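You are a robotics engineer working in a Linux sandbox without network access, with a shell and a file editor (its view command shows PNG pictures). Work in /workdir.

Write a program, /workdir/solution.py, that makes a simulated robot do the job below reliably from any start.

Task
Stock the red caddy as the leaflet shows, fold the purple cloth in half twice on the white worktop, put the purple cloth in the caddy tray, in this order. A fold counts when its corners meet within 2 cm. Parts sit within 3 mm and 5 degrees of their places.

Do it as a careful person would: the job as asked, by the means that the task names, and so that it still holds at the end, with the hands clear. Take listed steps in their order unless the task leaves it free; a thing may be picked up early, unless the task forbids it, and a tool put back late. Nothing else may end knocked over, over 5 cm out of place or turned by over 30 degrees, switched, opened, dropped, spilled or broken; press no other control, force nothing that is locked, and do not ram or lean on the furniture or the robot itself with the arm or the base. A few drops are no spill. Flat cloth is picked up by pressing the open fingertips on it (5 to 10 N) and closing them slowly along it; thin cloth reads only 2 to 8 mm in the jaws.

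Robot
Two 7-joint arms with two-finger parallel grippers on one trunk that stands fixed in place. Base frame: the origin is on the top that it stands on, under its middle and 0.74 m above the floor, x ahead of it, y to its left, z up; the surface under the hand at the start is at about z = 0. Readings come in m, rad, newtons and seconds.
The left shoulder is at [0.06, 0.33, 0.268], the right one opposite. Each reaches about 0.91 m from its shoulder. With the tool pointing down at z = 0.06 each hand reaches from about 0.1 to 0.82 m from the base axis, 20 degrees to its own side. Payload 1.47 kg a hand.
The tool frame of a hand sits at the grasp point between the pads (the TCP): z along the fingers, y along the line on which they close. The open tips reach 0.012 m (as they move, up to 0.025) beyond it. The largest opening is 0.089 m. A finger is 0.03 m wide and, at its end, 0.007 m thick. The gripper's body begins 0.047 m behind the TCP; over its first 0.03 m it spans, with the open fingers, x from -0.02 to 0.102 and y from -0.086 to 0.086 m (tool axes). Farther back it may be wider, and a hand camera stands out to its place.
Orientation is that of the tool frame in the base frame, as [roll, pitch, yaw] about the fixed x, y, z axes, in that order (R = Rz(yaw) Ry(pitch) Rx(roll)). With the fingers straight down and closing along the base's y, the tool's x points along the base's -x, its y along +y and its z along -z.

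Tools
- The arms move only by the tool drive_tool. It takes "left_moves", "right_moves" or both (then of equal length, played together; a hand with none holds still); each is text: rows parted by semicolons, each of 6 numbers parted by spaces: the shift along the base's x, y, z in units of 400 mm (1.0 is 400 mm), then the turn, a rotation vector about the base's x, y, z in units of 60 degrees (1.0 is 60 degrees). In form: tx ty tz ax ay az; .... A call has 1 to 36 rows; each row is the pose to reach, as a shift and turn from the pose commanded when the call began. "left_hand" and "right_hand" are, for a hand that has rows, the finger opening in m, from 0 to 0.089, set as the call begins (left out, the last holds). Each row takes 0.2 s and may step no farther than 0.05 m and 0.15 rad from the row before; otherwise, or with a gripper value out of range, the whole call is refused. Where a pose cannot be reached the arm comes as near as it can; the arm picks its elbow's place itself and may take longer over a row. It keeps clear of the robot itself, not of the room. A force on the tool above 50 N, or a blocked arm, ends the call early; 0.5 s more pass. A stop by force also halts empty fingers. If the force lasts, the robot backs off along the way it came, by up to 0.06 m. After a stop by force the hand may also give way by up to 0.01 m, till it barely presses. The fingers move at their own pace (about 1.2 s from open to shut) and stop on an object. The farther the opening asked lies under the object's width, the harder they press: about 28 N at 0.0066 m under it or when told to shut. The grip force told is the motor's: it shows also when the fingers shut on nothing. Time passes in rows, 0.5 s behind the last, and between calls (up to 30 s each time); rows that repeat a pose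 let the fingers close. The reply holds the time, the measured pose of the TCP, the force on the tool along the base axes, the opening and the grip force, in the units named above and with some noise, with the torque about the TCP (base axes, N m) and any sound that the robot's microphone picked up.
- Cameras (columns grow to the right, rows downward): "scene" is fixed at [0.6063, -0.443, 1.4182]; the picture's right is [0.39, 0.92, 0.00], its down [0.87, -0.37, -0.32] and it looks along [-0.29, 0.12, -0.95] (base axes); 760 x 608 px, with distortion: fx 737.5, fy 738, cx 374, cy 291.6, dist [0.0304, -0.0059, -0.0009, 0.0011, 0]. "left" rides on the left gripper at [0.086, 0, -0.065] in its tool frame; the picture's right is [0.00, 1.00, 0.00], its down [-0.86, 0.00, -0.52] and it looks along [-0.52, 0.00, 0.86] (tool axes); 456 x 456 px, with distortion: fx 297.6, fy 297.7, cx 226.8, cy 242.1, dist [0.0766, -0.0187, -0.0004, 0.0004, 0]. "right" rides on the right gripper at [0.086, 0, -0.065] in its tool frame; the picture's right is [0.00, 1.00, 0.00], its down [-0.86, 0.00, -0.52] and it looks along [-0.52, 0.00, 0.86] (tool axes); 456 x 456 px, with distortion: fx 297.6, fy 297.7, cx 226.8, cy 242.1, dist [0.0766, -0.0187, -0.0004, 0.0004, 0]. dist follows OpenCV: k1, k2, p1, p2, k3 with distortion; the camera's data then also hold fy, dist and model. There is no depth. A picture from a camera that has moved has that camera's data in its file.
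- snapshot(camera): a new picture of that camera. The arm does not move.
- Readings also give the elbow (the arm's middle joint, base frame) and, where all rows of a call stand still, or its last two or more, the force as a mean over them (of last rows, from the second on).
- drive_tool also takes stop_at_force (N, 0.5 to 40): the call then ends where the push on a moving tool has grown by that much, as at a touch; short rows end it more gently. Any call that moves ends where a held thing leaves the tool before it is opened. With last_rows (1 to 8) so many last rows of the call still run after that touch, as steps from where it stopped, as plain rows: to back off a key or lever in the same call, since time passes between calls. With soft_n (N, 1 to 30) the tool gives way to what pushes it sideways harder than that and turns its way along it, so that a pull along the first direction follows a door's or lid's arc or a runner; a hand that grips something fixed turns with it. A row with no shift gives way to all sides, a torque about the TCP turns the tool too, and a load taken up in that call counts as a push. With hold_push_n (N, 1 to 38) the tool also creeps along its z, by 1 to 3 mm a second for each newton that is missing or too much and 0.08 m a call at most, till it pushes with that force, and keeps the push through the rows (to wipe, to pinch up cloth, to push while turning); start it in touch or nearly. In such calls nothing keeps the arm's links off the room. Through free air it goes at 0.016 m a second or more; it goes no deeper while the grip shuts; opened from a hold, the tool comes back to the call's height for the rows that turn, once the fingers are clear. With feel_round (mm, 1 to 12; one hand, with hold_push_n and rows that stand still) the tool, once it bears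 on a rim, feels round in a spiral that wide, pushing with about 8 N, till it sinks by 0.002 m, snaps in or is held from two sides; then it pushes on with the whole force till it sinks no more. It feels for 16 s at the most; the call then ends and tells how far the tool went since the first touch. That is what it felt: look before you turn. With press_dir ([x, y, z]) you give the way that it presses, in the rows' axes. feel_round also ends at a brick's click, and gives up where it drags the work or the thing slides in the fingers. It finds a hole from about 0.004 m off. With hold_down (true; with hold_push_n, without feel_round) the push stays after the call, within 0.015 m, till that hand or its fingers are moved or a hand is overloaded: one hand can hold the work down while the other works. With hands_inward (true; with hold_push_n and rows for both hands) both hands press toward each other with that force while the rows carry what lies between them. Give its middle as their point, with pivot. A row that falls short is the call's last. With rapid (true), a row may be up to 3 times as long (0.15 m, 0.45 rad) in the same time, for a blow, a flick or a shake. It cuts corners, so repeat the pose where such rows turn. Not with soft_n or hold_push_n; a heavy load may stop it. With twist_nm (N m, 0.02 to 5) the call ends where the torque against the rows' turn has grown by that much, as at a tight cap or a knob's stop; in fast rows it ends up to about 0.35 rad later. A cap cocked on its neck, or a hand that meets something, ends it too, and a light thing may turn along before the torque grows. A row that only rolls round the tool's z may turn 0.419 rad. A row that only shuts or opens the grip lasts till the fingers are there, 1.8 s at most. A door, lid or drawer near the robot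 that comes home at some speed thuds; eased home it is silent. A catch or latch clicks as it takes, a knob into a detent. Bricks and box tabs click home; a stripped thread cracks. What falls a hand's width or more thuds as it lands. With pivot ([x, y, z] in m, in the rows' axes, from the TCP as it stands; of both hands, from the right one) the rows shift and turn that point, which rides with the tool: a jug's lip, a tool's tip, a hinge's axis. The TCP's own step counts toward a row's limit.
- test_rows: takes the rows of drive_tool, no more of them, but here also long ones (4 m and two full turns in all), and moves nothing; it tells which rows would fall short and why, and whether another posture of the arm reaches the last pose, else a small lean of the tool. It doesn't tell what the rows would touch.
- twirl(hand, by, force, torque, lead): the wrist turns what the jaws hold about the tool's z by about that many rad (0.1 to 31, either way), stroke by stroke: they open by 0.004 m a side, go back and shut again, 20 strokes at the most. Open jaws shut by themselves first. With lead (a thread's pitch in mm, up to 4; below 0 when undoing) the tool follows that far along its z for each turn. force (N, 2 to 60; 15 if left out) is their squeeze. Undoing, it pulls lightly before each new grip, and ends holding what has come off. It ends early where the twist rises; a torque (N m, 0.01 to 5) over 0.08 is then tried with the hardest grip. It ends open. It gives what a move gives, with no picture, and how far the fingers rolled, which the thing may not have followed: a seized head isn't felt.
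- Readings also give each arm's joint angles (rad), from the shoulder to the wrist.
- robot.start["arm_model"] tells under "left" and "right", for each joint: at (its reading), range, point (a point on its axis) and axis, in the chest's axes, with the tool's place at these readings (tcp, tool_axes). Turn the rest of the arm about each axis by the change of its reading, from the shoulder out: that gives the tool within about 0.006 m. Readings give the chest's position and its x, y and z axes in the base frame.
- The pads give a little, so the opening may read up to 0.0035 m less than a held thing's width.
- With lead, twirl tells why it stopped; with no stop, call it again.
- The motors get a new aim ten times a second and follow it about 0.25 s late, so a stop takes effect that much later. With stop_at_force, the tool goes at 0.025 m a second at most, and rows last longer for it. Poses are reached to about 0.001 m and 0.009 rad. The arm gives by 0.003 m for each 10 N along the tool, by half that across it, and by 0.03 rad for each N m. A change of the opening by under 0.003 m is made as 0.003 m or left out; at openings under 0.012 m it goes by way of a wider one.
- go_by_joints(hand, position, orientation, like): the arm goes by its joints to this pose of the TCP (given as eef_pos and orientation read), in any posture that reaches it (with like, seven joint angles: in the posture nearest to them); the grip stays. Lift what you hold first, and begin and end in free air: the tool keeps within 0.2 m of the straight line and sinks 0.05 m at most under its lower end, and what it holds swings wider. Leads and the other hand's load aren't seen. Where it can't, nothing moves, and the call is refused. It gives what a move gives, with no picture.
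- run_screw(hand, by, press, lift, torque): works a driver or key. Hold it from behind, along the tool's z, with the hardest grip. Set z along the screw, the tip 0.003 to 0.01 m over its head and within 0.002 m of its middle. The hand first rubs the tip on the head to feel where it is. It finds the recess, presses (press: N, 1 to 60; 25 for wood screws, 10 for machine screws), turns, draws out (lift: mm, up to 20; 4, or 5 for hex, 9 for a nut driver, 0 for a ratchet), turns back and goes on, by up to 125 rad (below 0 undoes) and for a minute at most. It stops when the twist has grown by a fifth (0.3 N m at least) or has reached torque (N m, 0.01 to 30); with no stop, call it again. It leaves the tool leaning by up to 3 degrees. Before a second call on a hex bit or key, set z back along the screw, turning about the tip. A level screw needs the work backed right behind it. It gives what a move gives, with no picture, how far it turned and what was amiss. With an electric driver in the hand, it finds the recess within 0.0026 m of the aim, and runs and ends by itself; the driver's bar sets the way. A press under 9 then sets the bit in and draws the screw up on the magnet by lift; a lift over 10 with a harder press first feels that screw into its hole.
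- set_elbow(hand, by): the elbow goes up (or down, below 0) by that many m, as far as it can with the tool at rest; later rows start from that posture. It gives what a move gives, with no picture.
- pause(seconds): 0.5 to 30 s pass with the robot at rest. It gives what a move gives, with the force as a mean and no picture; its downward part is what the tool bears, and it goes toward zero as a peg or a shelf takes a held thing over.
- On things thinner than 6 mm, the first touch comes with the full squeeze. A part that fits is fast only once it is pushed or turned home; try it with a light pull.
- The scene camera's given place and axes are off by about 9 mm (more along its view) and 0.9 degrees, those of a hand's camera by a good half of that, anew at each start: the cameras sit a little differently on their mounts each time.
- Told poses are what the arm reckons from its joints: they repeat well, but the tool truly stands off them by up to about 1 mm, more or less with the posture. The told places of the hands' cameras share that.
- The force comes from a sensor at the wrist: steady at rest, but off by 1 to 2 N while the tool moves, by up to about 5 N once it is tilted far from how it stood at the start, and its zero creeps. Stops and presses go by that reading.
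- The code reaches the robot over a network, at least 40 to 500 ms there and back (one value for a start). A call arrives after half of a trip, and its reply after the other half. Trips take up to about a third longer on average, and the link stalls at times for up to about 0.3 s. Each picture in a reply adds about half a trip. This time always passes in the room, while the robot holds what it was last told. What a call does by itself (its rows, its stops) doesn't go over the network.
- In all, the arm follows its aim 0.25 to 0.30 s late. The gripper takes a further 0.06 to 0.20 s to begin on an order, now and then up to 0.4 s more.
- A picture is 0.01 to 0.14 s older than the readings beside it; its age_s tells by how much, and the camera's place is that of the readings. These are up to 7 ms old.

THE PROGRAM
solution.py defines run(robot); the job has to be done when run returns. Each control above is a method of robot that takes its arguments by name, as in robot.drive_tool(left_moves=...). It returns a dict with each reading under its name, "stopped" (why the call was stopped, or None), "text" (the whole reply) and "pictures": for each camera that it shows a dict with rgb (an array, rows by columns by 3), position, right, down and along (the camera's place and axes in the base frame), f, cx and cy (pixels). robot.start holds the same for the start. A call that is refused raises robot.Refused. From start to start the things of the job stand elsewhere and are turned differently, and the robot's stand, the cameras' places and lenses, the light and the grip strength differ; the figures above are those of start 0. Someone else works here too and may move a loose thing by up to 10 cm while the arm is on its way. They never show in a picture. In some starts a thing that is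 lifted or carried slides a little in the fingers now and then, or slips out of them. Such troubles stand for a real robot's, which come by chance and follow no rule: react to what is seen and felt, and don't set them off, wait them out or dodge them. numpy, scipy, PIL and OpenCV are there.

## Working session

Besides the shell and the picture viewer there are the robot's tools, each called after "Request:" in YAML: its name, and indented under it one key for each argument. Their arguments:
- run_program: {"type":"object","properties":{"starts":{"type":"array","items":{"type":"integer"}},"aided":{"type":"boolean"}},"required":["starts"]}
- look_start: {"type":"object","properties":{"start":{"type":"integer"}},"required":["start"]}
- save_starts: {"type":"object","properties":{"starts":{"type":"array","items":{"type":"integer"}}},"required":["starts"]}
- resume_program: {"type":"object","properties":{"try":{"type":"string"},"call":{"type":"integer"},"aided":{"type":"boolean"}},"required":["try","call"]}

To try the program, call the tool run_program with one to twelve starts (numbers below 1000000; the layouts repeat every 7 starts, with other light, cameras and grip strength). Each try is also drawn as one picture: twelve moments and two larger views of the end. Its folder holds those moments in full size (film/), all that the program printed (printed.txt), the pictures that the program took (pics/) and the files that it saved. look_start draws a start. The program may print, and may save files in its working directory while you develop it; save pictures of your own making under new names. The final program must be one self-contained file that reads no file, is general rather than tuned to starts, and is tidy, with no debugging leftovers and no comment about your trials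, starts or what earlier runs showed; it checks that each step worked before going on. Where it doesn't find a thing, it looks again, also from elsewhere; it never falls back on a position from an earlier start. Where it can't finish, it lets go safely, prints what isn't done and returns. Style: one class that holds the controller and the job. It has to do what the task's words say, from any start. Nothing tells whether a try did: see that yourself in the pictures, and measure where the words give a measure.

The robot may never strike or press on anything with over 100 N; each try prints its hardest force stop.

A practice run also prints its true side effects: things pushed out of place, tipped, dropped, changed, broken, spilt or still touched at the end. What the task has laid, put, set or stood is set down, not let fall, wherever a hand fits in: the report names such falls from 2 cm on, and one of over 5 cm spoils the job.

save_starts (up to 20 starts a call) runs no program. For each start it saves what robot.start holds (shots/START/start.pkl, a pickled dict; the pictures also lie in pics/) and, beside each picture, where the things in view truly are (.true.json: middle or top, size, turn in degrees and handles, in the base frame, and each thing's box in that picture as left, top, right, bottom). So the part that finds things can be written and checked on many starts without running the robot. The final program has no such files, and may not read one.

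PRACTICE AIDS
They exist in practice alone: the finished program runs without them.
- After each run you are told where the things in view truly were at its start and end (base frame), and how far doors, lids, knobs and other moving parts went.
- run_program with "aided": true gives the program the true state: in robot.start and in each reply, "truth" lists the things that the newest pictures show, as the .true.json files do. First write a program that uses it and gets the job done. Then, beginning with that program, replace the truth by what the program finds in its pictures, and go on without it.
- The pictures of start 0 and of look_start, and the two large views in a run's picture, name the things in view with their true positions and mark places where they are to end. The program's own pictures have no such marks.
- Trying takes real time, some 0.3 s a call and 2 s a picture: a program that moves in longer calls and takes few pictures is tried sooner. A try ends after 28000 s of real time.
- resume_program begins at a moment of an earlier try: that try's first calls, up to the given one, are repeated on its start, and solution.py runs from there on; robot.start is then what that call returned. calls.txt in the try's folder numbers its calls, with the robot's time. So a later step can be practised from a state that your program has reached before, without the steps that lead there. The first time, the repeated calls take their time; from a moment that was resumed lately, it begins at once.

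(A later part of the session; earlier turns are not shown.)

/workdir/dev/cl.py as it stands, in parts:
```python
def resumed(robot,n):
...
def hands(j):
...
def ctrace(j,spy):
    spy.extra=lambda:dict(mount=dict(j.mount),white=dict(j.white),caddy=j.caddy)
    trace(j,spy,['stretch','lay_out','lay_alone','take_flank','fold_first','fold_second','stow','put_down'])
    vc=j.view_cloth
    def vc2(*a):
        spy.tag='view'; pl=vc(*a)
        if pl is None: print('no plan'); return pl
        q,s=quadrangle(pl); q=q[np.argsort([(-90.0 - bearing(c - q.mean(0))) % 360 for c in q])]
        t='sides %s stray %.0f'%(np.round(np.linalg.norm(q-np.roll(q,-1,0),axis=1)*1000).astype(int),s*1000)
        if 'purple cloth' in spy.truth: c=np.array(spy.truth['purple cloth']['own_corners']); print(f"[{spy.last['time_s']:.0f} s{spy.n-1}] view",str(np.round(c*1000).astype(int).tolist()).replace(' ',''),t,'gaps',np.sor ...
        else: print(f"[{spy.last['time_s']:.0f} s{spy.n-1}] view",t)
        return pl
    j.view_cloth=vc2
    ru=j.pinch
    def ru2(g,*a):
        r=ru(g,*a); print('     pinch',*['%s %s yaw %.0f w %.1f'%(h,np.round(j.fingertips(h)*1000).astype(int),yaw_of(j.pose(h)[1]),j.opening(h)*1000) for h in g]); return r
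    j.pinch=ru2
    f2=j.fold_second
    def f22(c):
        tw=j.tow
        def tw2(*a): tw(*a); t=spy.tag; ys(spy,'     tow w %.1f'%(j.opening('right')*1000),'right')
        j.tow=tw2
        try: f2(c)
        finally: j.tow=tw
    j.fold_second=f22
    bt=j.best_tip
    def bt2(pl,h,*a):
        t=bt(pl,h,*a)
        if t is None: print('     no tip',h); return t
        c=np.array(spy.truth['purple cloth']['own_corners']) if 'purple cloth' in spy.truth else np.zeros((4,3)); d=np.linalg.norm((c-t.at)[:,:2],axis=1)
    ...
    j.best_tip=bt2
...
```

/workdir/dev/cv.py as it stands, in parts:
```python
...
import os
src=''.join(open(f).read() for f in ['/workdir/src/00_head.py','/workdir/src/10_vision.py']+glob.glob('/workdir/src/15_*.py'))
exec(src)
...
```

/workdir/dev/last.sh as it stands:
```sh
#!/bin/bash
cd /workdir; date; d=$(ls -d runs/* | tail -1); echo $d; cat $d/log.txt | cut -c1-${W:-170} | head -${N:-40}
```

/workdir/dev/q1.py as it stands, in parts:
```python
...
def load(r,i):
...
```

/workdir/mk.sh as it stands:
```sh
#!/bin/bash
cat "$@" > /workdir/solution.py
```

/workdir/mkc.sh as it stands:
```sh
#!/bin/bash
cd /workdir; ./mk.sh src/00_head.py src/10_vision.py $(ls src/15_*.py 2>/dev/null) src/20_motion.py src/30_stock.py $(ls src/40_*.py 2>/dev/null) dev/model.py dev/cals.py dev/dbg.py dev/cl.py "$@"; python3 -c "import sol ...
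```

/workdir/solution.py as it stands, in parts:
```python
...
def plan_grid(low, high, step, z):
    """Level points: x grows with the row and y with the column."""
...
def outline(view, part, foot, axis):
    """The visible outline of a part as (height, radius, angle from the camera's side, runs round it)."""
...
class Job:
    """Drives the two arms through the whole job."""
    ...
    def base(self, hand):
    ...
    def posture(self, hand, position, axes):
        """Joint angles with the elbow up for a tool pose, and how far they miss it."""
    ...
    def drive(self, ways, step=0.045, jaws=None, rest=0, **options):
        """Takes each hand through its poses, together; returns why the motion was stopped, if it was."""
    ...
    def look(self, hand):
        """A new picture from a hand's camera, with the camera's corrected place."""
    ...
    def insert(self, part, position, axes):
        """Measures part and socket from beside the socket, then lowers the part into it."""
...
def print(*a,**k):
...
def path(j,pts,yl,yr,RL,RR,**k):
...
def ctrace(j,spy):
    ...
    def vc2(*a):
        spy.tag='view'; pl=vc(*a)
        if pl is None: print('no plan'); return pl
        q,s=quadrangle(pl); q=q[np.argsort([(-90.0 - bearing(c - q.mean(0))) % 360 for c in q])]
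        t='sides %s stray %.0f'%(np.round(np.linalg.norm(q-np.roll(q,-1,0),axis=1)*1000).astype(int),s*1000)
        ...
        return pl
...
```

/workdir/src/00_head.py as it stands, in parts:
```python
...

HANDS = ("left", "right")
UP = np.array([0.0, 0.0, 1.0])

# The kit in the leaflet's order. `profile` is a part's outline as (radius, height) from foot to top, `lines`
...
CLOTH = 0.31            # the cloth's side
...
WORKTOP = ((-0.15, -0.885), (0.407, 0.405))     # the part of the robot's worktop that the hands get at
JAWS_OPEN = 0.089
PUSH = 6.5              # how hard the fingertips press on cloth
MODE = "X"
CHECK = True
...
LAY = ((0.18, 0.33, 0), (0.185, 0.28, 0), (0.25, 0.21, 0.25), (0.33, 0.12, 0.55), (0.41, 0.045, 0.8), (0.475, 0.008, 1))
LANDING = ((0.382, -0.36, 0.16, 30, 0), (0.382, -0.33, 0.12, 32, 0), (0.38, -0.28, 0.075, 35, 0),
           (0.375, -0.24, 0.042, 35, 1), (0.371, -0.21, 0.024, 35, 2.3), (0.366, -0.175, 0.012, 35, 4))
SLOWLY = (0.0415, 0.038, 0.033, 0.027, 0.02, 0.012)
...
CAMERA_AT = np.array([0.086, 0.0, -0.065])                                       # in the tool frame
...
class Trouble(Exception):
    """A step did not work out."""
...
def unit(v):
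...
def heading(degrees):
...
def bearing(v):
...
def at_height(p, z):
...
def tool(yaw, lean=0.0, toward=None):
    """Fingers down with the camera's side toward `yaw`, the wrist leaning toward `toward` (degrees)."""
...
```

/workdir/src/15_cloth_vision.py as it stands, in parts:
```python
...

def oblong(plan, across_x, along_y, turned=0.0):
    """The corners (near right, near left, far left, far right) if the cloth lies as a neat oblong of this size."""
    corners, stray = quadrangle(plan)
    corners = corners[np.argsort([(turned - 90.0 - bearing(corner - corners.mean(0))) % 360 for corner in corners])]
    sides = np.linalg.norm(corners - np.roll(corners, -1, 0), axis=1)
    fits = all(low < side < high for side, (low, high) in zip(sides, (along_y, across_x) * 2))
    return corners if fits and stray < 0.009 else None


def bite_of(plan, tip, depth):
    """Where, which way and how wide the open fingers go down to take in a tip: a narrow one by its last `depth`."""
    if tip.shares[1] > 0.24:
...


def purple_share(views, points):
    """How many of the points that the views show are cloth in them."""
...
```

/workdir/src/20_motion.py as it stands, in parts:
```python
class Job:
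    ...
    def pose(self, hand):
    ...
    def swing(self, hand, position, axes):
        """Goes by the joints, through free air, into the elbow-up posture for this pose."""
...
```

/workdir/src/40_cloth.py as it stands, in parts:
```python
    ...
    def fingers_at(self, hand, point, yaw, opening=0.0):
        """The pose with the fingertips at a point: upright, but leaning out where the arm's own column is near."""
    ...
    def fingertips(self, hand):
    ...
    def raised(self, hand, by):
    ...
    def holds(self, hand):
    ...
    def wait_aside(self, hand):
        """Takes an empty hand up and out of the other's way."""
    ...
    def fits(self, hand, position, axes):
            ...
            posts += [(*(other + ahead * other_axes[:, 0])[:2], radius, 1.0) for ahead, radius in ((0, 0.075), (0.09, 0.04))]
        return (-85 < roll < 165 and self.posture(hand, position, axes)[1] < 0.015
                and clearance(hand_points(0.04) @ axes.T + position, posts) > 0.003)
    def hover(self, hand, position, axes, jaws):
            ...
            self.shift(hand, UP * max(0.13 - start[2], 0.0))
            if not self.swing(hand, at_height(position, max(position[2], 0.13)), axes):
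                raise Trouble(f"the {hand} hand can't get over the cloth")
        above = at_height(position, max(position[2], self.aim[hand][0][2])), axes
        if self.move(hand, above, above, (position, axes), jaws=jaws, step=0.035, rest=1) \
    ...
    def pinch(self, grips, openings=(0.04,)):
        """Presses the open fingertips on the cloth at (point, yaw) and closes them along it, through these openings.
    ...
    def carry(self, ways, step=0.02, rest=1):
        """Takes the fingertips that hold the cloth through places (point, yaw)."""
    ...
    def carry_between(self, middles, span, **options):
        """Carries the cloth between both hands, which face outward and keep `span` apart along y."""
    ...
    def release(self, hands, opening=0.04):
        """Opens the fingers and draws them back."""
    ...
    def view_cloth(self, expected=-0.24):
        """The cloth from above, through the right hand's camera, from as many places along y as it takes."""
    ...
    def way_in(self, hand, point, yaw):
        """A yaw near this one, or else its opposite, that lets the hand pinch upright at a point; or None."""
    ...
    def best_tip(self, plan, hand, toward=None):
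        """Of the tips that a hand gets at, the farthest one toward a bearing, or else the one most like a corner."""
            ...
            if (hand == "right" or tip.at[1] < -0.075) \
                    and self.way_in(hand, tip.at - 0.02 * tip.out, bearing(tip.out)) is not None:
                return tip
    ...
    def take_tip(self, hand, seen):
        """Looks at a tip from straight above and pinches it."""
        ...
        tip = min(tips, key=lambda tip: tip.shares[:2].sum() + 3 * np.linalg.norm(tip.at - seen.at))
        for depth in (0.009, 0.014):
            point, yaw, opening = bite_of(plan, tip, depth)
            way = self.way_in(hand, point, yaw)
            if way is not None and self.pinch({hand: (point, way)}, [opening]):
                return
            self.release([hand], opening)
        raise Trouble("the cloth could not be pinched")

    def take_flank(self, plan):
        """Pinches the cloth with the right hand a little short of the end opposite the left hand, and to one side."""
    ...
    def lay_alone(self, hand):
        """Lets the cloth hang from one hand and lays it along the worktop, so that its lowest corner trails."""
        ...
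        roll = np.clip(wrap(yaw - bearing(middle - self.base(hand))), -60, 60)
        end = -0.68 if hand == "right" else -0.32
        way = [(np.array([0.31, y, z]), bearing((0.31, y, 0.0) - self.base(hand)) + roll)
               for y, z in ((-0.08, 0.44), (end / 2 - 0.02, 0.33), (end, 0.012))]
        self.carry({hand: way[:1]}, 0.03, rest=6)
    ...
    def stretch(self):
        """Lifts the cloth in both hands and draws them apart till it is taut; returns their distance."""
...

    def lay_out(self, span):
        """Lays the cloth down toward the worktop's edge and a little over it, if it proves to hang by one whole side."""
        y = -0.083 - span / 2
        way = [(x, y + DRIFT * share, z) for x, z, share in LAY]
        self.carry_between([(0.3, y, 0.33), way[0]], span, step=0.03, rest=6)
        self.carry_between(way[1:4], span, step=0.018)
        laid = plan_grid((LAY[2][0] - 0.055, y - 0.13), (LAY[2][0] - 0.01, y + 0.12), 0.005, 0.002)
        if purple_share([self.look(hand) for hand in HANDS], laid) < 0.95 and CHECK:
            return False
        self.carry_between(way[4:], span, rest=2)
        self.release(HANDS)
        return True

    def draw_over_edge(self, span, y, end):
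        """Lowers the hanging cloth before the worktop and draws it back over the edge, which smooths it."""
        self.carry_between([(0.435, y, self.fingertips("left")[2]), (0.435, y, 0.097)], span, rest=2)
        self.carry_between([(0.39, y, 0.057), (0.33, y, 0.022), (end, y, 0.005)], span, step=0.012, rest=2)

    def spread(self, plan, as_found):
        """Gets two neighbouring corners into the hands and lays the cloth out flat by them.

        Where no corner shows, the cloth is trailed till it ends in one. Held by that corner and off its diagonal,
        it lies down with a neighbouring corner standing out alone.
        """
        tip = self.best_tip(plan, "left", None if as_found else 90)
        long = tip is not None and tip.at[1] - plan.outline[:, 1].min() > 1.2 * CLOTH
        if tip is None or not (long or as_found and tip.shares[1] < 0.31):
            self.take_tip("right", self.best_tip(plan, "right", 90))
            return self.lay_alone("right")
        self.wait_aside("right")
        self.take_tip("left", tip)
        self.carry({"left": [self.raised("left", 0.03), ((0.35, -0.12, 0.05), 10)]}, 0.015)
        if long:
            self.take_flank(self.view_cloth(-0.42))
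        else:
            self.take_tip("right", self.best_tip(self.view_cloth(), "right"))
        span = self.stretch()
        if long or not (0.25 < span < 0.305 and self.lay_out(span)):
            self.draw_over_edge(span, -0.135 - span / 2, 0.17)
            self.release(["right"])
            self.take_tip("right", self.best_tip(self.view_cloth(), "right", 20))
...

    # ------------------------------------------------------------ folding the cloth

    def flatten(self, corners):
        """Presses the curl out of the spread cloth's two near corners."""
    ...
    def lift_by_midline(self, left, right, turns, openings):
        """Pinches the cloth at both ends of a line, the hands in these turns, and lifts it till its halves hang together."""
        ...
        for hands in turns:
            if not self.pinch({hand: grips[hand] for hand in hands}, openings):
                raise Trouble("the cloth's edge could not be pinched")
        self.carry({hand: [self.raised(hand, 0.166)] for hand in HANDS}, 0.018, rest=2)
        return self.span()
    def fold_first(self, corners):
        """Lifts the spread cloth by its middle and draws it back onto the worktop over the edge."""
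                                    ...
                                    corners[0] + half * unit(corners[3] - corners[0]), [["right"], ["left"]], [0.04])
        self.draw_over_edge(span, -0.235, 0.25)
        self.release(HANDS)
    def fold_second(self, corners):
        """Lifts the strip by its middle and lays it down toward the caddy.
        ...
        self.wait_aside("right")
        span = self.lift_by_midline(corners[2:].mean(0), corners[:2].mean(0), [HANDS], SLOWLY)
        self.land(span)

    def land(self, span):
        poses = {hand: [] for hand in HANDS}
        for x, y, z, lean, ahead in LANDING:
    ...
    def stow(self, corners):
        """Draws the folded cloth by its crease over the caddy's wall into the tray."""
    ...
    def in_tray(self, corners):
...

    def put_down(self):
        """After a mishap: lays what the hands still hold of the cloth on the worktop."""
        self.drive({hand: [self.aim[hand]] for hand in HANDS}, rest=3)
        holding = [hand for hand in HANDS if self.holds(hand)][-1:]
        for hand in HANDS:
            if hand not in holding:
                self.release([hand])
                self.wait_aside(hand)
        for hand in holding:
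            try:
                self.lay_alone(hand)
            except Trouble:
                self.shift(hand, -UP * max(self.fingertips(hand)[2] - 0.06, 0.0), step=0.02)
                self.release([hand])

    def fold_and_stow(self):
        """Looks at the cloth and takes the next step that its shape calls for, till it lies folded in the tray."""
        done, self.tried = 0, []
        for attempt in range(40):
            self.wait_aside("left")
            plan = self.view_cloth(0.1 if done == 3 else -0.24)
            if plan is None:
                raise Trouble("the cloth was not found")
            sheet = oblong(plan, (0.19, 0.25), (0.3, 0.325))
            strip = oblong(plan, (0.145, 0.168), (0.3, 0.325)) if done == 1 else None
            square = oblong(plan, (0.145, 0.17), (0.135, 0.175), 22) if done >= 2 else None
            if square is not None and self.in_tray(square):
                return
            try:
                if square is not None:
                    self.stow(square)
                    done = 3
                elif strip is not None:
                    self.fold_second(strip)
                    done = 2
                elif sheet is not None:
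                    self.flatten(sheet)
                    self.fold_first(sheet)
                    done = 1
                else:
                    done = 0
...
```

```bash
cd /workdir; cp -r src bak/src_084; python3 - <<'E'
import re
p='src/40_cloth.py'; s=open(p).read()

s=s.replace('''        end = -0.68 if hand == "right" else -0.32
        way = [(np.array([0.31, y, z]), bearing((0.31, y, 0.0) - self.base(hand)) + roll)
               for y, z in ((-0.08, 0.44), (end / 2 - 0.02, 0.33), (end, 0.012))]''','''        way = [(np.array([0.31, y, z]), bearing((0.31, y, 0.0) - self.base(hand)) + roll) for y, z in TRAIL[hand]]''')

a=s.index('    def lay_out(self, span):'); b=s.index('    # ------------------------------------------------------------ folding the cloth')
s=s[:a]+'''    def lay_out(self, span):
        """Lays the cloth down toward the worktop's edge and a little over it, if it proves to hang by a whole side."""
        y = -0.083 - span / 2
        way = [(x, y, z) for x, z in LAY]
        self.carry_between([(0.3, y, 0.33), way[0]], span, step=0.03, rest=6)
        self.carry_between(way[1:4], span, step=0.018)
        laid = plan_grid((LAY[2][0] - 0.055, y - 0.13), (LAY[2][0] - 0.01, y + 0.12), 0.005, 0.002)
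        if purple_share([self.look(hand) for hand in HANDS], laid) < 0.95:
            return False
        self.carry_between(way[4:], span, rest=2)
        self.release(HANDS)
        return True

    def draw_over_edge(self, span, y, *ends):
        """Lowers the hanging cloth before the worktop and draws it back over the edge, which smooths it."""
        high = (0.435, max(y, -0.135 - span / 2), self.fingertips("left")[2])
        self.carry_between([high, (0.435, y, 0.097)], span, rest=2)
        self.carry_between([(x, y, z) for x, z in ((0.39, 0.057), (0.33, 0.022), *ends)], span, step=0.012, rest=2)

    def spread(self, plan, stage):
        """Takes the cloth a step nearer to lying flat, by two neighbouring corners; returns the stage reached.

        Where no corner shows, the cloth is trailed till it ends in one. Held by that corner and off its diagonal,
        it lies down with a neighbouring corner standing out alone. Drawn over the edge by these two, it lies with
        its other two corners smooth.
        """
        tip = self.best_tip(plan, "left", {"found": None, "rough": 45, "drawn": 45}.get(stage, 90))
        corner = tip is not None and stage in ("found", "rough", "drawn") and tip.shares[1] < 0.31
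        if not corner and (tip is None or tip.at[1] - plan.outline[:, 1].min() < 1.2 * CLOTH):
            self.take_tip("right", self.best_tip(plan, "right", 90))
            self.lay_alone("right")
            return "heap"
        self.wait_aside("right")
        self.take_tip("left", tip)
        self.carry({"left": [self.raised("left", 0.03), ((0.35, -0.12, 0.05), 10)]}, 0.015)
        if corner:
            self.take_tip("right", self.best_tip(self.view_cloth(), "right", None if stage == "found" else 0))
        else:
            self.take_flank(self.view_cloth(-0.42))
        span = self.stretch()
        if stage == "found" and corner and 0.25 < span < 0.305 and self.lay_out(span):
            return "laid"
        if not (corner and stage != "found" and span < 0.305):
            self.draw_over_edge(span, -0.135 - span / 2, (0.17, 0.005))
            self.release(["right"])
            self.take_tip("right", self.best_tip(self.view_cloth(), "right", 20))
            span = self.stretch()
        self.draw_over_edge(span, -0.175 - max(span, 0.28) / 2, *DRAW_ON)
        self.release(HANDS)
        return "drawn" if 0.272 < span < 0.305 else "rough"

'''+s[b:]

s=s.replace('''            if not self.pinch({hand: grips[hand] for hand in hands}, openings):
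                raise Trouble("the cloth's edge could not be pinched")''','''            if not self.pinch({hand: grips[hand] for hand in hands}, openings):
                self.release(HANDS)
                raise Trouble("the cloth's edge could not be pinched")''')
s=s.replace("self.draw_over_edge(span, -0.235, 0.25)","self.draw_over_edge(span, -0.235, (0.25, 0.005))")
s=s.replace('''        span = self.lift_by_midline(corners[2:].mean(0), corners[:2].mean(0), [HANDS], SLOWLY)
        self.land(span)

    def land(self, span):
''','''        along = unit(corners[2] - corners[3])
        span = self.lift_by_midline(corners[2:].mean(0) + 0.0025 * along, corners[:2].mean(0), [HANDS], SLOWLY)
''')
a=s.index('    def put_down(self):')
s=s[:a]+'''    def put_down(self):
        """After a mishap: lays what the hands still hold of the cloth on the worktop."""
        for _ in range(3):
            self.drive({hand: [self.aim[hand]] for hand in HANDS}, rest=3)
            holding = [hand for hand in HANDS if self.holds(hand)]
            try:
                if len(holding) == 2:
                    span = self.span()
                    self.carry({hand: [self.raised(hand, max(0.15 - self.fingertips(hand)[2], 0.0))] for hand in HANDS})
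                    self.carry_between([(0.3, -0.14 - span / 2, 0.2), (0.21, -0.14 - span / 2, 0.02)], span)
                    return self.release(HANDS)
                for hand in HANDS:
                    if hand not in holding:
                        self.release([hand], JAWS_OPEN)
                        self.wait_aside(hand)
                return self.lay_alone(*holding) if holding else None
            except Trouble as trouble:
                print(f"Trying again: {trouble}")
        self.drive({hand: [(at_height(self.aim[hand][0], 0.1), self.aim[hand][1])] for hand in holding}, step=0.02)
        self.release(holding)

    def next_step(self, plan, stage):
        """Takes the step that the cloth's shape calls for; returns the stage that it should have reached by that."""
        if stage in ("square", "stowed"):
            corners = oblong(plan, (0.151, 0.168), (0.151, 0.168), 0.0075 if stage == "square" else 0.012)
            if corners is not None and self.in_tray(corners):
                return "done"
            if corners is not None:
                self.stow(corners)
                return "stowed"
        elif stage == "strip":
            corners = oblong(plan, (0.145, 0.168), (0.3, 0.325))
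            if corners is not None:
                self.fold_second(corners)
                return "square"
        elif stage == "drawn":
            corners = oblong(far_part(plan), (0.17, 0.2), (0.3, 0.325))
            if corners is not None and corners[:, 0].max() < WORKTOP[1][0] - 0.003:
                self.fold_first(corners[::-1])
                return "strip"
        elif stage in ("found", "laid"):
            corners = oblong(plan, (0.19, 0.25), (0.3, 0.325))
            if corners is not None:
                self.flatten(corners)
                self.fold_first(corners)
                return "strip"
        return self.spread(plan, stage)

    def fold_and_stow(self, stage="found"):
        """Looks at the cloth before every step, till it lies folded in the tray."""
        for _ in range(60):
            self.wait_aside("left")
            plan = self.view_cloth(0.1 if stage == "stowed" else -0.24)
            if plan is None:
                raise Trouble("the cloth was not found")
            try:
                stage = self.next_step(plan, stage)
                self.tried = []
            except Trouble as trouble:
                print(f"Trying again: {trouble}")
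                moved = any(self.holds(hand) for hand in HANDS)
                self.put_down()
                stage = "heap" if moved else stage
            if stage == "done":
                return
        raise Trouble("the cloth could not be folded and laid in the tray")
'''
s=s.replace("self.posture(hand, position, axes)[1] < 0.015","self.posture(hand, position, axes)[1] < 0.004")
open(p,'w').write(s)

p='src/15_cloth_vision.py'; s=open(p).read()
s=s.replace("def oblong(plan, across_x, along_y, turned=0.0):","def oblong(plan, across_x, along_y, rough=0.009):").replace("(turned - 90.0 - bearing","(-90.0 - bearing").replace("stray < 0.009 else None","stray < rough else None")
s=s.replace('''def bite_of(''','''def far_part(plan):
    """The outline of the cloth's farthest 19 cm."""
    return SimpleNamespace(outline=np.maximum(plan.outline, (plan.outline[:, 0].max() - 0.19, -np.inf, -np.inf)))


def bite_of(''')
open(p,'w').write(s)

p='src/00_head.py'; s=open(p).read()
a=s.index('MODE = "X"'); b=s.index('LANDING =')
s=s[:a]+'''LAY = ((0.18, 0.33), (0.185, 0.28), (0.25, 0.21), (0.33, 0.12), (0.41, 0.045), (0.475, 0.008))
DRAW_ON = ((0.2, 0.02), (0.128, 0.065), (0.128, 0.012))
TRAIL = {"left": ((-0.11, 0.44), (-0.2, 0.3), (-0.3, 0.012)), "right": ((-0.08, 0.44), (-0.335, 0.33), (-0.63, 0.012))}
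'''+s[b:]
open(p,'w').write(s)
E
grep -n "fits(" src/*.py; grep -h "tip left" runs/082*/log.txt | head -4; cat dev/model.py | cut -c1-200 | head -5
cat > /tmp/t.py <<'E'
import sys; sys.path.insert(0,'/workdir')
import numpy as np, pickle, glob
from solution import *
st=pickle.load(open(glob.glob('/workdir/shots/*/start.pkl')[0],'rb'))
class R: start=st
j=Job(R())
def m(h,p,y): return round(j.posture(h,*j.fingers_at(h,p,y))[1]*1000,1)
print('left high',[m('left',(0.435,y,0.34),90) for y in (-0.1,-0.135,-0.15,-0.175)],'low',m('left',(0.435,-0.175,0.097),90),m('left',(0.435,-0.2,0.097),90))
print('end',m('left',(0.128,-0.175,0.065),90),m('right',(0.128,-0.46,0.065),-90),m('right',(0.128,-0.46,0.012),-90),m('right',(0.128,-0.43,0.012),-90))
print('trail',[m('left',(0.31,y,z),-60) for y,z in TRAIL['left']],[m('right',(0.31,y,z),0) for y,z in TRAIL['right']])
for at in ((0.334,-0.243),(0.31,-0.22),(0.31,-0.26),(0.31,-0.3)):
    at=np.array([*at,0]); print(at,[round(j.posture('left',at_height(at+0.015*heading(s),0.16)-tool(s)@CAMERA_AT,tool(s))[1]*1000,1) for s in range(-90,181,45)], m('left',at_height(at,0.105),45))
E
./mk.sh src/*.py; python3 /tmp/t.py
```

```text
src/40_cloth.py:31:    def fits(self, hand, position, axes):
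src/40_cloth.py:123:        return next((way for way in ways if self.fits(hand, *tipped(point, tool(way)))), None)
src/40_cloth.py:149:            if self.fits(hand, *over):
     tip left [ 0.334 -0.241] @-56 [30 20 28] corner 2 at 2 mm
     tip left [ 0.283 -0.115] @74 [38 33 34] corner 2 at 123 mm
     no tip left
     tip left [ 0.266 -0.302] @83 [38 31 29] corner 3 at 4 mm
MODEL={'left': {'at': [0.55484, 0.25447, 0.22061, 1.67569, -0.05899, 1.21789, -2.35253], 'range': [[-3.05433, 3.05433], [-2.02458, 2.05949], [-3.05433, 3.05433], [-0.05236, 3.15905], [-3.05433, 3.0543
left high [0.3, 0.1, 0.2, 1.8] low 0.0 0.0
end 0.0 0.0 0.0 0.0
trail [0.0, 0.3, 0.0] [0.0, 0.0, 0.0]
[ 0.334 -0.243  0.   ] [0.0, 0.0, 0.0, 0.1, 0.1, 0.1, 0.2] 0.0
[ 0.31 -0.22  0.  ] [0.0, 0.0, 0.0, 0.0, 0.2, 0.2, 0.0] 0.0
[ 0.31 -0.26  0.  ] [0.0, 0.0, 0.0, 0.2, 0.2, 0.2, 0.2] 0.0
[ 0.31 -0.3   0.  ] [0.0, 0.0, 0.1, 0.2, 23.3, 22.8, 0.2] 0.3
```

```bash
cd /workdir; grep -v "> None" runs/074_start97/log.txt | sed -n '/STOCKED/,$p' | cut -c1-190 | sed -n 2,22p; echo; grep -v "> None" runs/082_start99/log.txt | sed -n '/STOCKED/,$p' | cut -c1-150 | sed -n 2,24p
```

```text
[253 s30] view [[198,-319,1],[143,-220,1],[334,-242,1],[223,-389,2]] sides [114 204 226 179] stray 24 gaps [ 74 113 192]
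     tip left [ 0.335 -0.24 ] @-54 [33 21 28] corner 2 at 2 mm
     pinch left [ 345 -239    0] yaw -11 w 2.1
[281 s32] view [[193,-316,1],[142,-232,1],[334,-122,49],[334,-392,2]] sides [112 241 309 228] stray 26 gaps [ 98 160 274]
     tip right [ 0.332 -0.391] @-67 [30 27 26] corner 3 at 2 mm
     pinch right [ 325 -372    2] yaw -62 w 2.1
[306 s33] stretch  -> 0.2693
[321 s35] lay_out  -> True
[329 s36] view [[204,-410,1],[220,-103,1],[409,-113,-112],[417,-415,-104]] sides [310 198 310 212] stray 6 gaps [220 238 384]
     pinch right [ 362 -399    2] yaw -92 w 2.7
     pinch left [ 375 -117    1] yaw 87 w 2.4
[414 s37] view [[393,-392,1],[392,-78,5],[395,-78,9],[395,-388,2]] sides [314 155 314 156] stray 4 gaps [  5   5 314]
  REFUSED go_by_joints it found no way there; nothing moved
[429] fold_second TROUBLE the right hand can't get over the cloth
Trying again: the right hand can't get over the cloth
[447 s38] view [[397,-390,1],[396,-80,5],[398,-80,10],[398,-386,2]] sides [315 156 309 157] stray 3 gaps [  4   5 310]
  REFUSED go_by_joints it found no way there; nothing moved
[463] fold_second TROUBLE the right hand can't get over the cloth
Trying again: the right hand can't get over the cloth
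[481 s39] view [[398,-389,1],[397,-80,5],[399,-80,10],[399,-385,2]] sides [315 157 309 157] stray 3 gaps [  4   5 309]
     pinch left [ 388 -237    5] yaw -1 w 6.9 right [ 257 -230    2] yaw 179 w 3.6

[533 s65] view [[189,-318,1],[142,-224,1],[336,-245,1],[225,-394,3]] sides [106 212 231 200] stray 26 gaps [ 84 105 195]
     tip left [ 0.338 -0.239] @-12 [39 24 37] corner 2 at 6 mm
     pinch left [ 322 -234    6] yaw -13 w 6.0
[561 s67] view [[166,-322,1],[140,-228,1],[353,-117,52],[407,-312,3]] sides [129 287 274 251] stray 45 gaps [ 98 208 282]
     tip right [ 0.313 -0.321] @-86 [44 46 48] corner 3 at 94 mm
     pinch right [ 310 -301    1] yaw -86 w 2.7
[590 s68] stretch  -> 0.1923
[609 s69] view [[365,-405,1],[421,-199,6],[171,-134,13],[248,-310,3]] sides [209 259 221 216] stray 12 gaps [151 192 333]
     tip right [ 0.405 -0.242] @-10 [49 48 52] corner 1 at 46 mm
Trying again: the cloth could not be pinched
[656 s71] view [[340,-150,4],[249,-230,1],[330,-297,15],[345,-236,1]] sides [221 109 152 132] stray 26 gaps [ 64  86 148]
     tip left [ 0.337 -0.151] @52 [30 27 26] corner 0 at 3 mm
     tip right [ 0.337 -0.151] @52 [30 27 26] corner 0 at 3 mm
     pinch right [ 326 -165    2] yaw 49 w 2.5
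[712 s77] view [[330,-690,20],[244,-527,19],[220,-471,7],[340,-454,1]] sides [ 82 165 282 167] stray 17 gaps [ 62 121 245]
     no tip left
     tip right [ 0.339 -0.457] @62 [37 30 27] corner 3 at 3 mm
     pinch right [ 331 -474    1] yaw 54 w 2.7
[762 s80] view [[339,-402,26],[240,-320,1],[339,-430,3],[318,-694,8]] sides [125 226 233 385] stray 24 gaps [ 36 131 382]
     tip left [ 0.278 -0.369] @35 [48 48 49] corner 1 at 62 mm
     tip right [ 0.331 -0.414] @56 [36 34 33] corner 0 at 14 mm
     pinch right [ 339 -396    0] yaw 52 w 0.8
[805 s83] view [[298,-681,14],[309,-441,9],[298,-313,12],[296,-406,1]] sides [117 250 232 402] stray 26 gaps [ 38  94 368]
```

```bash
cd /workdir; python3 dev/pics.py 4 0.85 082_start99:65 082_start99:67 082_start99:71 082_start99:76 082_start99:79 082_start99:82 074_start90:39 074_start90:41
```

```text
(no output)
```

View /workdir/v/a.png

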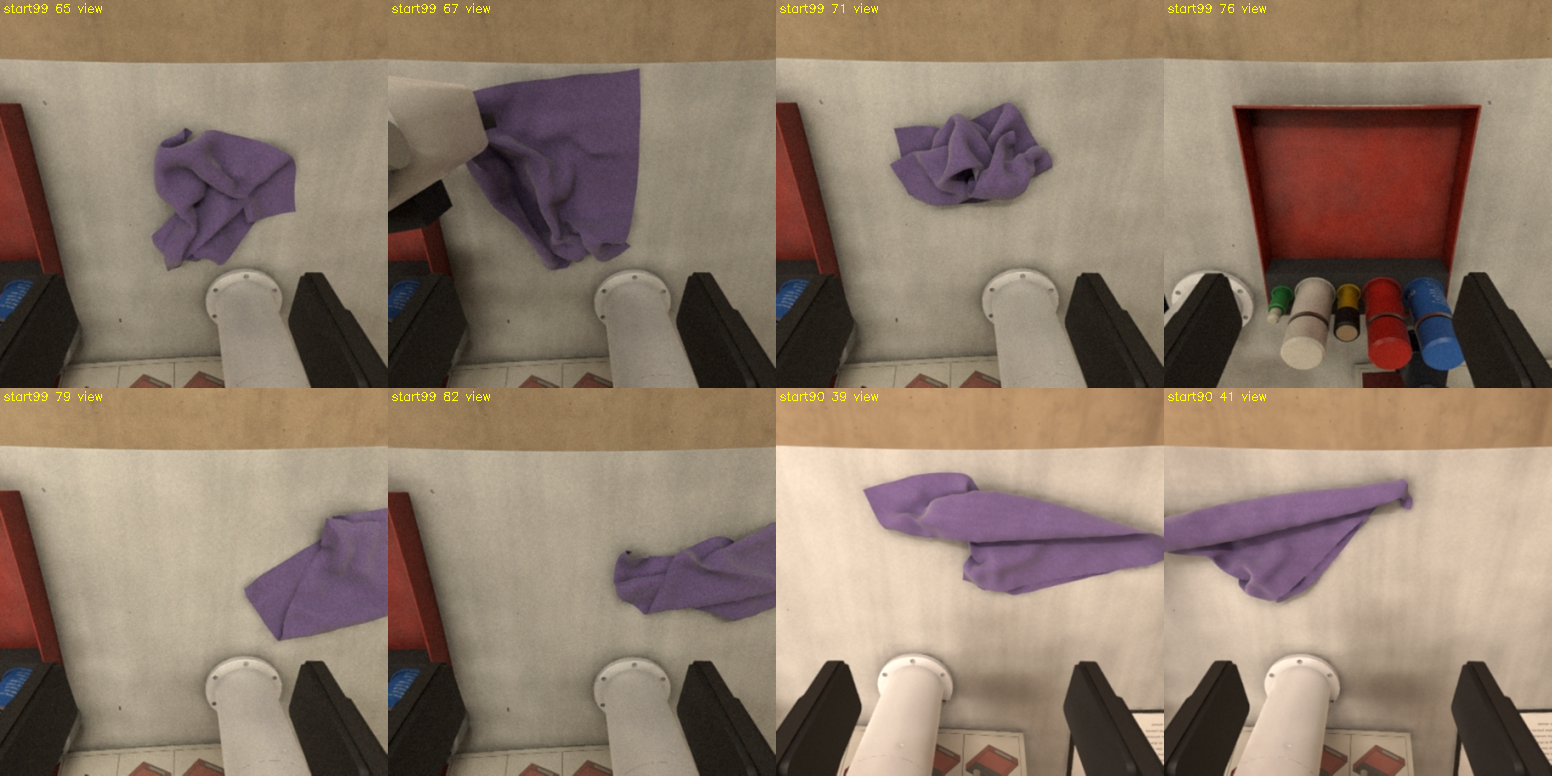

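```bash
cd /workdir; python3 - <<'E'
p='src/00_head.py'; s=open(p).read()
a=s.index('TRAIL = '); b=s.index('LANDING =')
s=s[:a]+'''TRAIL = {"left": ((0.31, -0.11, 0.44), (0.31, -0.2, 0.3), (0.31, -0.3, 0.012)),
         "right": ((0.36, -0.17, 0.44), (0.49, -0.15, 0.44), (0.48, -0.15, 0.27), (0.3, -0.16, 0.28),
                   (0.21, -0.17, 0.37), (0.25, -0.4, 0.29), (0.28, -0.63, 0.012))}
'''+s[b:]
open(p,'w').write(s)
p='src/40_cloth.py'; s=open(p).read()
s=s.replace('''        way = [(np.array([0.31, y, z]), bearing((0.31, y, 0.0) - self.base(hand)) + roll) for y, z in TRAIL[hand]]
        self.carry({hand: way[:1]}, 0.03, rest=6)
        self.carry({hand: way[1:]}, 0.02)
''','''        way = [(place, bearing(place - self.base(hand)) + roll) for place in np.array(TRAIL[hand])]
        self.carry({hand: way[:2]}, 0.03, rest=5)
        self.carry({hand: way[2:]}, 0.02)
''')
s=s.replace('''            if not self.swing(hand, at_height(position, max(position[2], 0.13)), axes):
                raise Trouble(f"the {hand} hand can't get over the cloth")
''','''            high = at_height(position, max(position[2], 0.13))
            away = unit(at_height(high - self.pose(OTHER[hand])[0], 0.0))
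            asides = (0.0 * UP, 0.05 * away, 0.05 * UP + 0.09 * unit(away + unit(at_height(start - high, 0.0))))
            if not any(self.swing(hand, high + aside, axes) for aside in asides):
                raise Trouble(f"the {hand} hand can't get over the cloth")
''')
s=s.replace("self.way_in(hand, tip.at - 0.02 * tip.out, bearing(tip.out))","self.way_in(hand, tip.at - 0.03 * tip.out, bearing(tip.out))")
s=s.replace('''        for depth in (0.009, 0.014):
            point, yaw, opening = bite_of(plan, tip, depth)
            way = self.way_in(hand, point, yaw)
            if way is not None and self.pinch({hand: (point, way)}, [opening]):
                return
            self.release([hand], opening)
''','''        for depth in (0.009, 0.014, 0.02):
            point, yaw, opening = bite_of(plan, tip, depth)
            way = self.way_in(hand, point, yaw)
            if way is not None:
                if self.pinch({hand: (point, way)}, [opening]):
                    return
                self.release([hand], opening)
''')
s=s.replace('''        for _ in range(60):
            self.wait_aside("left")''','''        failed = False
        for _ in range(60):
            self.wait_aside("left")''')
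s=s.replace('''                stage = self.next_step(plan, stage)
                self.tried = []
''','''                stage, failed, self.tried = self.next_step(plan, stage), False, []
''')
s=s.replace('''                moved = any(self.holds(hand) for hand in HANDS)
                self.put_down()
                stage = "heap" if moved else stage
''','''                if failed or any(self.holds(hand) for hand in HANDS):
                    stage = "heap"
                failed = True
                self.put_down()
''')
open(p,'w').write(s)
p='src/00_head.py'; s=open(p).read()
s=s.replace('HANDS = ("left", "right")\n','HANDS = ("left", "right")\nOTHER = {"left": "right", "right": "left"}\n')
open(p,'w').write(s)
p='dev/cl.py'; s=open(p).read()
s=s.replace("'fold_first','fold_second','stow','put_down'])","'fold_first','fold_second','stow','put_down','next_step'])")
a=s.index("    f2=j.fold_second\n"); b=s.index("    bt=j.best_tip")
s=s[:a]+s[b:]
open(p,'w').write(s)
E
cat > dev/c26.py <<'E'
import os,re
def run(robot):
    n=int(re.search(r'start(\d+)',os.getcwd()).group(1))
    spy,j=resumed(robot,n); spy.limit=LIMIT; ctrace(j,spy)
    try:
        if SPAN:
            j.draw_over_edge(SPAN, -0.175 - max(SPAN, 0.28) / 2, *DRAW_ON); hands(j); j.release(HANDS)
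        else: j.put_down()
        j.fold_and_stow(STAGE); print('DONE')
    except TimeoutError as e: print('GAVE UP',e)
E
echo 'LIMIT=700; SPAN=0.265; STAGE="rough"' > dev/p26.py; ./mkc.sh dev/p26.py dev/c26.py; awk '$0 ~ /52[6-9]\.|53[0-3]\./' runs/074_start90/calls.txt | cut -c1-110 | head -12
```

```text
274 526.2 s drive_tool
275 527.6 s drive_tool
276 529.0 s drive_tool
277 530.5 s drive_tool
```

Request:
resume_program:
  try: "074_start90"
  call: 277
  aided: true

```text
start 90: the program crashed; ended at 542 s after 2 calls; force stops 0; side effects: wiping cloth is still touched; picture: runs/085_start90/film.png
truly, at the start (base frame, m): cleaner can middle [0.228, -0.463, 0.067], turned 131.0 degrees; dye can middle [0.075, -0.676, 0.067], turned 136.0 degrees; developer can middle [0.033, -0.518, 0.067], turned 167.0 degrees; pocket lamp middle [0.115, -0.518, 0.052], turned 96.0 degrees; marking crayon middle [0.355, -0.521, 0.043], turned 116.0 degrees; purple cloth middle [0.227, -0.266, 0.019], its own corners [[0.198, -0.319, 0.001], [0.143, -0.22, 0.001], [0.334, -0.242, 0.001], [0.223, -0.389, 0.002]], 28% lying open; white worktop top [0.044, -0.24, 0.0], turned 90.0 degrees; caddy tray top [0.254, 0.095, 0.004], turned 90.0 degrees; clipboard middle [-0.148, -0.73, 0.009], turned 94.0 degrees; red caddy middle [0.217, 0.095, 0.021], turned 90.0 degrees
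truly, at the end (base frame, m): cleaner can middle [0.107, -0.004, 0.071], turned -173.0 degrees; dye can middle [0.108, 0.058, 0.071], turned -53.0 degrees; developer can middle [0.107, 0.158, 0.071], turned -27.0 degrees; pocket lamp middle [0.107, 0.108, 0.056], turned -107.0 degrees; marking crayon middle [0.108, 0.204, 0.047], turned 66.0 degrees; purple cloth middle [0.264, -0.322, 0.014], its own corners [[0.164, -0.174, 0.056], [0.412, -0.184, 0.001], [0.386, -0.499, 0.001], [0.163, -0.442, 0.036]], 72% lying open; white worktop top [0.044, -0.24, 0.0], turned 90.0 degrees; caddy tray top [0.255, 0.095, 0.004], turned 90.0 degrees; red caddy middle [0.217, 0.095, 0.021], turned 90.0 degrees; leaflet middle [-0.136, -0.306, 0.133], turned 87.0 degrees; clipboard middle [-0.148, -0.73, 0.009], turned 94.0 degrees
Traceback (most recent call last):
  File "solution.py", line 1948, in run
    j.draw_over_edge(SPAN, -0.175 - max(SPAN, 0.28) / 2, *DRAW_ON); hands(j); j.release(HANDS)
    ~~~~~~~~~~~~~~~~^^^^^^^^^^^^^^^^^^^^^^^^^^^^^^^^^^^^^^^^^^^^^^
  File "solution.py", line 1548, in draw_over_edge
    self.carry_between([(x, y, z) for x, z in ((0.39, 0.057), (0.33, 0.022), *ends)], span, step=0.012, rest=2)
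    ~~~~~~~~~~~~~~~~~~^^^^^^^^^^^^^^^^^^^^^^^^^^^^^^^^^^^^^^^^^^^^^^^^^^^^^^^^^^^^^^^^^^^^^^^^^^^^^^^^^^^^^^^^^
  File "solution.py", line 1425, in carry_between
    self.carry({"left": [(middle + half, 90) for middle in middles],
    ~~~~~~~~~~^^^^^^^^^^^^^^^^^^^^^^^^^^^^^^^^^^^^^^^^^^^^^^^^^^^^^^
  File "solution.py", line 1420, in carry
    self.tow({hand: self.through(hand, places) for hand, places in ways.items()}, step, rest)
    ~~~~~~~~^^^^^^^^^^^^^^^^^^^^^^^^^^^^^^^^^^^^^^^^^^^^^^^^^^^^^^^^^^^^^^^^^^^^^^^^^^^^^^^^^
  File "solution.py", line 1416, in tow
    raise Trouble("the hands could not carry the cloth all the way")
<run_path>.Trouble: the hands could not carry the cloth all the way
```

```bash
cd /workdir; N=60 dev/last.sh | grep -v "> None"
```

```text
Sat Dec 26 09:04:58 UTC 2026
runs/085_start90
  [542.2]  drive_tool left [ 0.1642 -0.1821  0.0676] w 0.0027 F [0.1, 0.0, 0.1] q [ 1.47  0.4  -0.1   2.02  0.06  0.73  2.9 ] SHORT 
  [542.2]  drive_tool right [ 0.1586 -0.4377  0.0757] w 0.0021 F [0.3, -0.3, -0.3] q [-0.73 -0.77 -0.15  3.1  -0.1   1.06  0.8 ] SHORT 
      ['left hand out of reach, approached as far as the arm can: row 29 (row 29: the arm would meet the other arm; short by 0.011 m and 0.0 rad)']
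```

```bash
cd /workdir; sed -i 's/^DRAW_ON = .*/DRAW_ON = ((0.22, 0.025), (0.17, 0.095), (0.17, 0.02))/' src/00_head.py; sed -i 's/-0.175 - max(span, 0.28) \/ 2/-0.15 - max(span, 0.28) \/ 2/' src/40_cloth.py; sed -i 's/-0.175 - max/-0.15 - max/' dev/c26.py; ./mkc.sh dev/p26.py dev/c26.py
```

```text
(no output)
```

Request:
resume_program:
  try: "074_start90"
  call: 277
  aided: true

```text
start 90: the program ran to its end; ended at 813 s after 121 calls; force stops 0; side effects: wiping cloth is still touched; picture: runs/086_start90/film.png
truly, at the start (base frame, m): cleaner can middle [0.228, -0.463, 0.067], turned 131.0 degrees; dye can middle [0.075, -0.676, 0.067], turned 136.0 degrees; developer can middle [0.033, -0.518, 0.067], turned 167.0 degrees; pocket lamp middle [0.115, -0.518, 0.052], turned 96.0 degrees; marking crayon middle [0.355, -0.521, 0.043], turned 116.0 degrees; purple cloth middle [0.227, -0.266, 0.019], its own corners [[0.198, -0.319, 0.001], [0.143, -0.22, 0.001], [0.334, -0.242, 0.001], [0.223, -0.389, 0.002]], 28% lying open; white worktop top [0.044, -0.24, 0.0], turned 90.0 degrees; caddy tray top [0.254, 0.095, 0.004], turned 90.0 degrees; clipboard middle [-0.148, -0.73, 0.009], turned 94.0 degrees; red caddy middle [0.217, 0.095, 0.021], turned 90.0 degrees
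truly, at the end (base frame, m): cleaner can middle [0.107, -0.004, 0.071], turned -173.0 degrees; dye can middle [0.108, 0.058, 0.071], turned -53.0 degrees; developer can middle [0.107, 0.158, 0.071], turned -27.0 degrees; pocket lamp middle [0.107, 0.108, 0.056], turned -107.0 degrees; marking crayon middle [0.108, 0.204, 0.047], turned 66.0 degrees; purple cloth middle [0.273, -0.217, 0.132], its own corners [[0.326, -0.225, 0.048], [0.291, -0.245, 0.009], [0.29, -0.136, 0.094], [0.261, -0.18, 0.245]], 13% lying open; white worktop top [0.044, -0.24, 0.0], turned 90.0 degrees; caddy tray top [0.255, 0.095, 0.004], turned 90.0 degrees; red caddy middle [0.217, 0.095, 0.021], turned 90.0 degrees
```

```bash
cd /workdir; N=70 dev/last.sh | grep -v "> None"
```

```text
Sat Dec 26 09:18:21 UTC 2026
runs/086_start90
    left [ 0.1702 -0.1574  0.045 ] w 0.0027 F [0.2, 0.0, 0.1] q [ 1.43  0.38 -0.08  2.12  0.05  0.64  2.88]
    right [ 0.1754 -0.413   0.047 ] w 0.0021 F [0.0, -0.2, 0.2] q [-0.59 -0.58 -0.08  3.11 -0.03  0.91  0.95]
[556 s0] view [[155,-135,19],[390,-149,1],[377,-463,1],[169,-427,11]] sides [287 249 313 258] stray 14 gaps [211 236 396]
     tip left [ 0.391 -0.15 ] @49 [34 31 28] corner 1 at 1 mm
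     tip right [ 0.391 -0.15 ] @49 [34 31 28] corner 1 at 1 mm
     pinch right [ 379 -164    2] yaw 50 w 2.3
[596 s1] next_step view rough -> heap
[602 s3] view [[263,-454,4],[290,-639,1],[262,-439,1],[231,-271,8]] sides [258  62 397 200] stray 12 gaps [ 15 171 373]
     no tip left
     tip right [ 0.273 -0.461] @5 [50 48 48] corner 0 at 12 mm
     pinch right [ 259 -449    6] yaw 9 w 3.6
[641 s4] next_step view heap -> heap
[647 s6] view [[295,-618,6],[260,-550,7],[203,-457,1],[297,-486,8]] sides [256 188 150 161] stray 15 gaps [ 74  76 185]
     no tip left
     tip right [ 0.353 -0.464] @54 [36 31 30] corner 3 at 60 mm
     pinch right [ 341 -476    3] yaw 46 w 4.4
[686 s7] next_step view heap -> heap
[692 s9] view [[254,-446,1],[200,-352,7],[268,-507,1],[278,-589,1]] sides [185 287 168 295] stray 35 gaps [ 63  83 250]
     no tip left
     tip right [ 0.278 -0.389] @57 [48 48 47] corner 0 at 62 mm
     pinch right [ 274 -409    2] yaw 55 w 2.3
[740 s10] next_step view heap -> heap
[746 s12] view [[250,-358,1],[267,-548,1],[299,-548,10],[234,-420,1]] sides [152 297 116 322] stray 31 gaps [ 33  64 196]
     no tip left
     tip right [ 0.286 -0.413] @45 [47 46 45] corner 3 at 52 mm
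     pinch right [ 281 -436    3] yaw 31 w 7.1
[785 s13] next_step view heap -> heap
[792 s15] view [[323,-598,10],[273,-471,15],[213,-350,5],[216,-410,13]] sides [243 107 347 149] stray 21 gaps [ 61  84 271]
     no tip left
     tip right [ 0.266 -0.44 ] @21 [40 37 40] corner 1 at 32 mm
     pinch right [ 253 -444    3] yaw 4 w 4.4
GAVE UP dev limit
```

```bash
cd /workdir; python3 dev/pics.py 4 0.85 086_start90:0 086_start90:2 086_start90:3 086_start90:6 086_start90:9 086_start90:12 086_start90:15 086_start90:16
```

```text
(no output)
```

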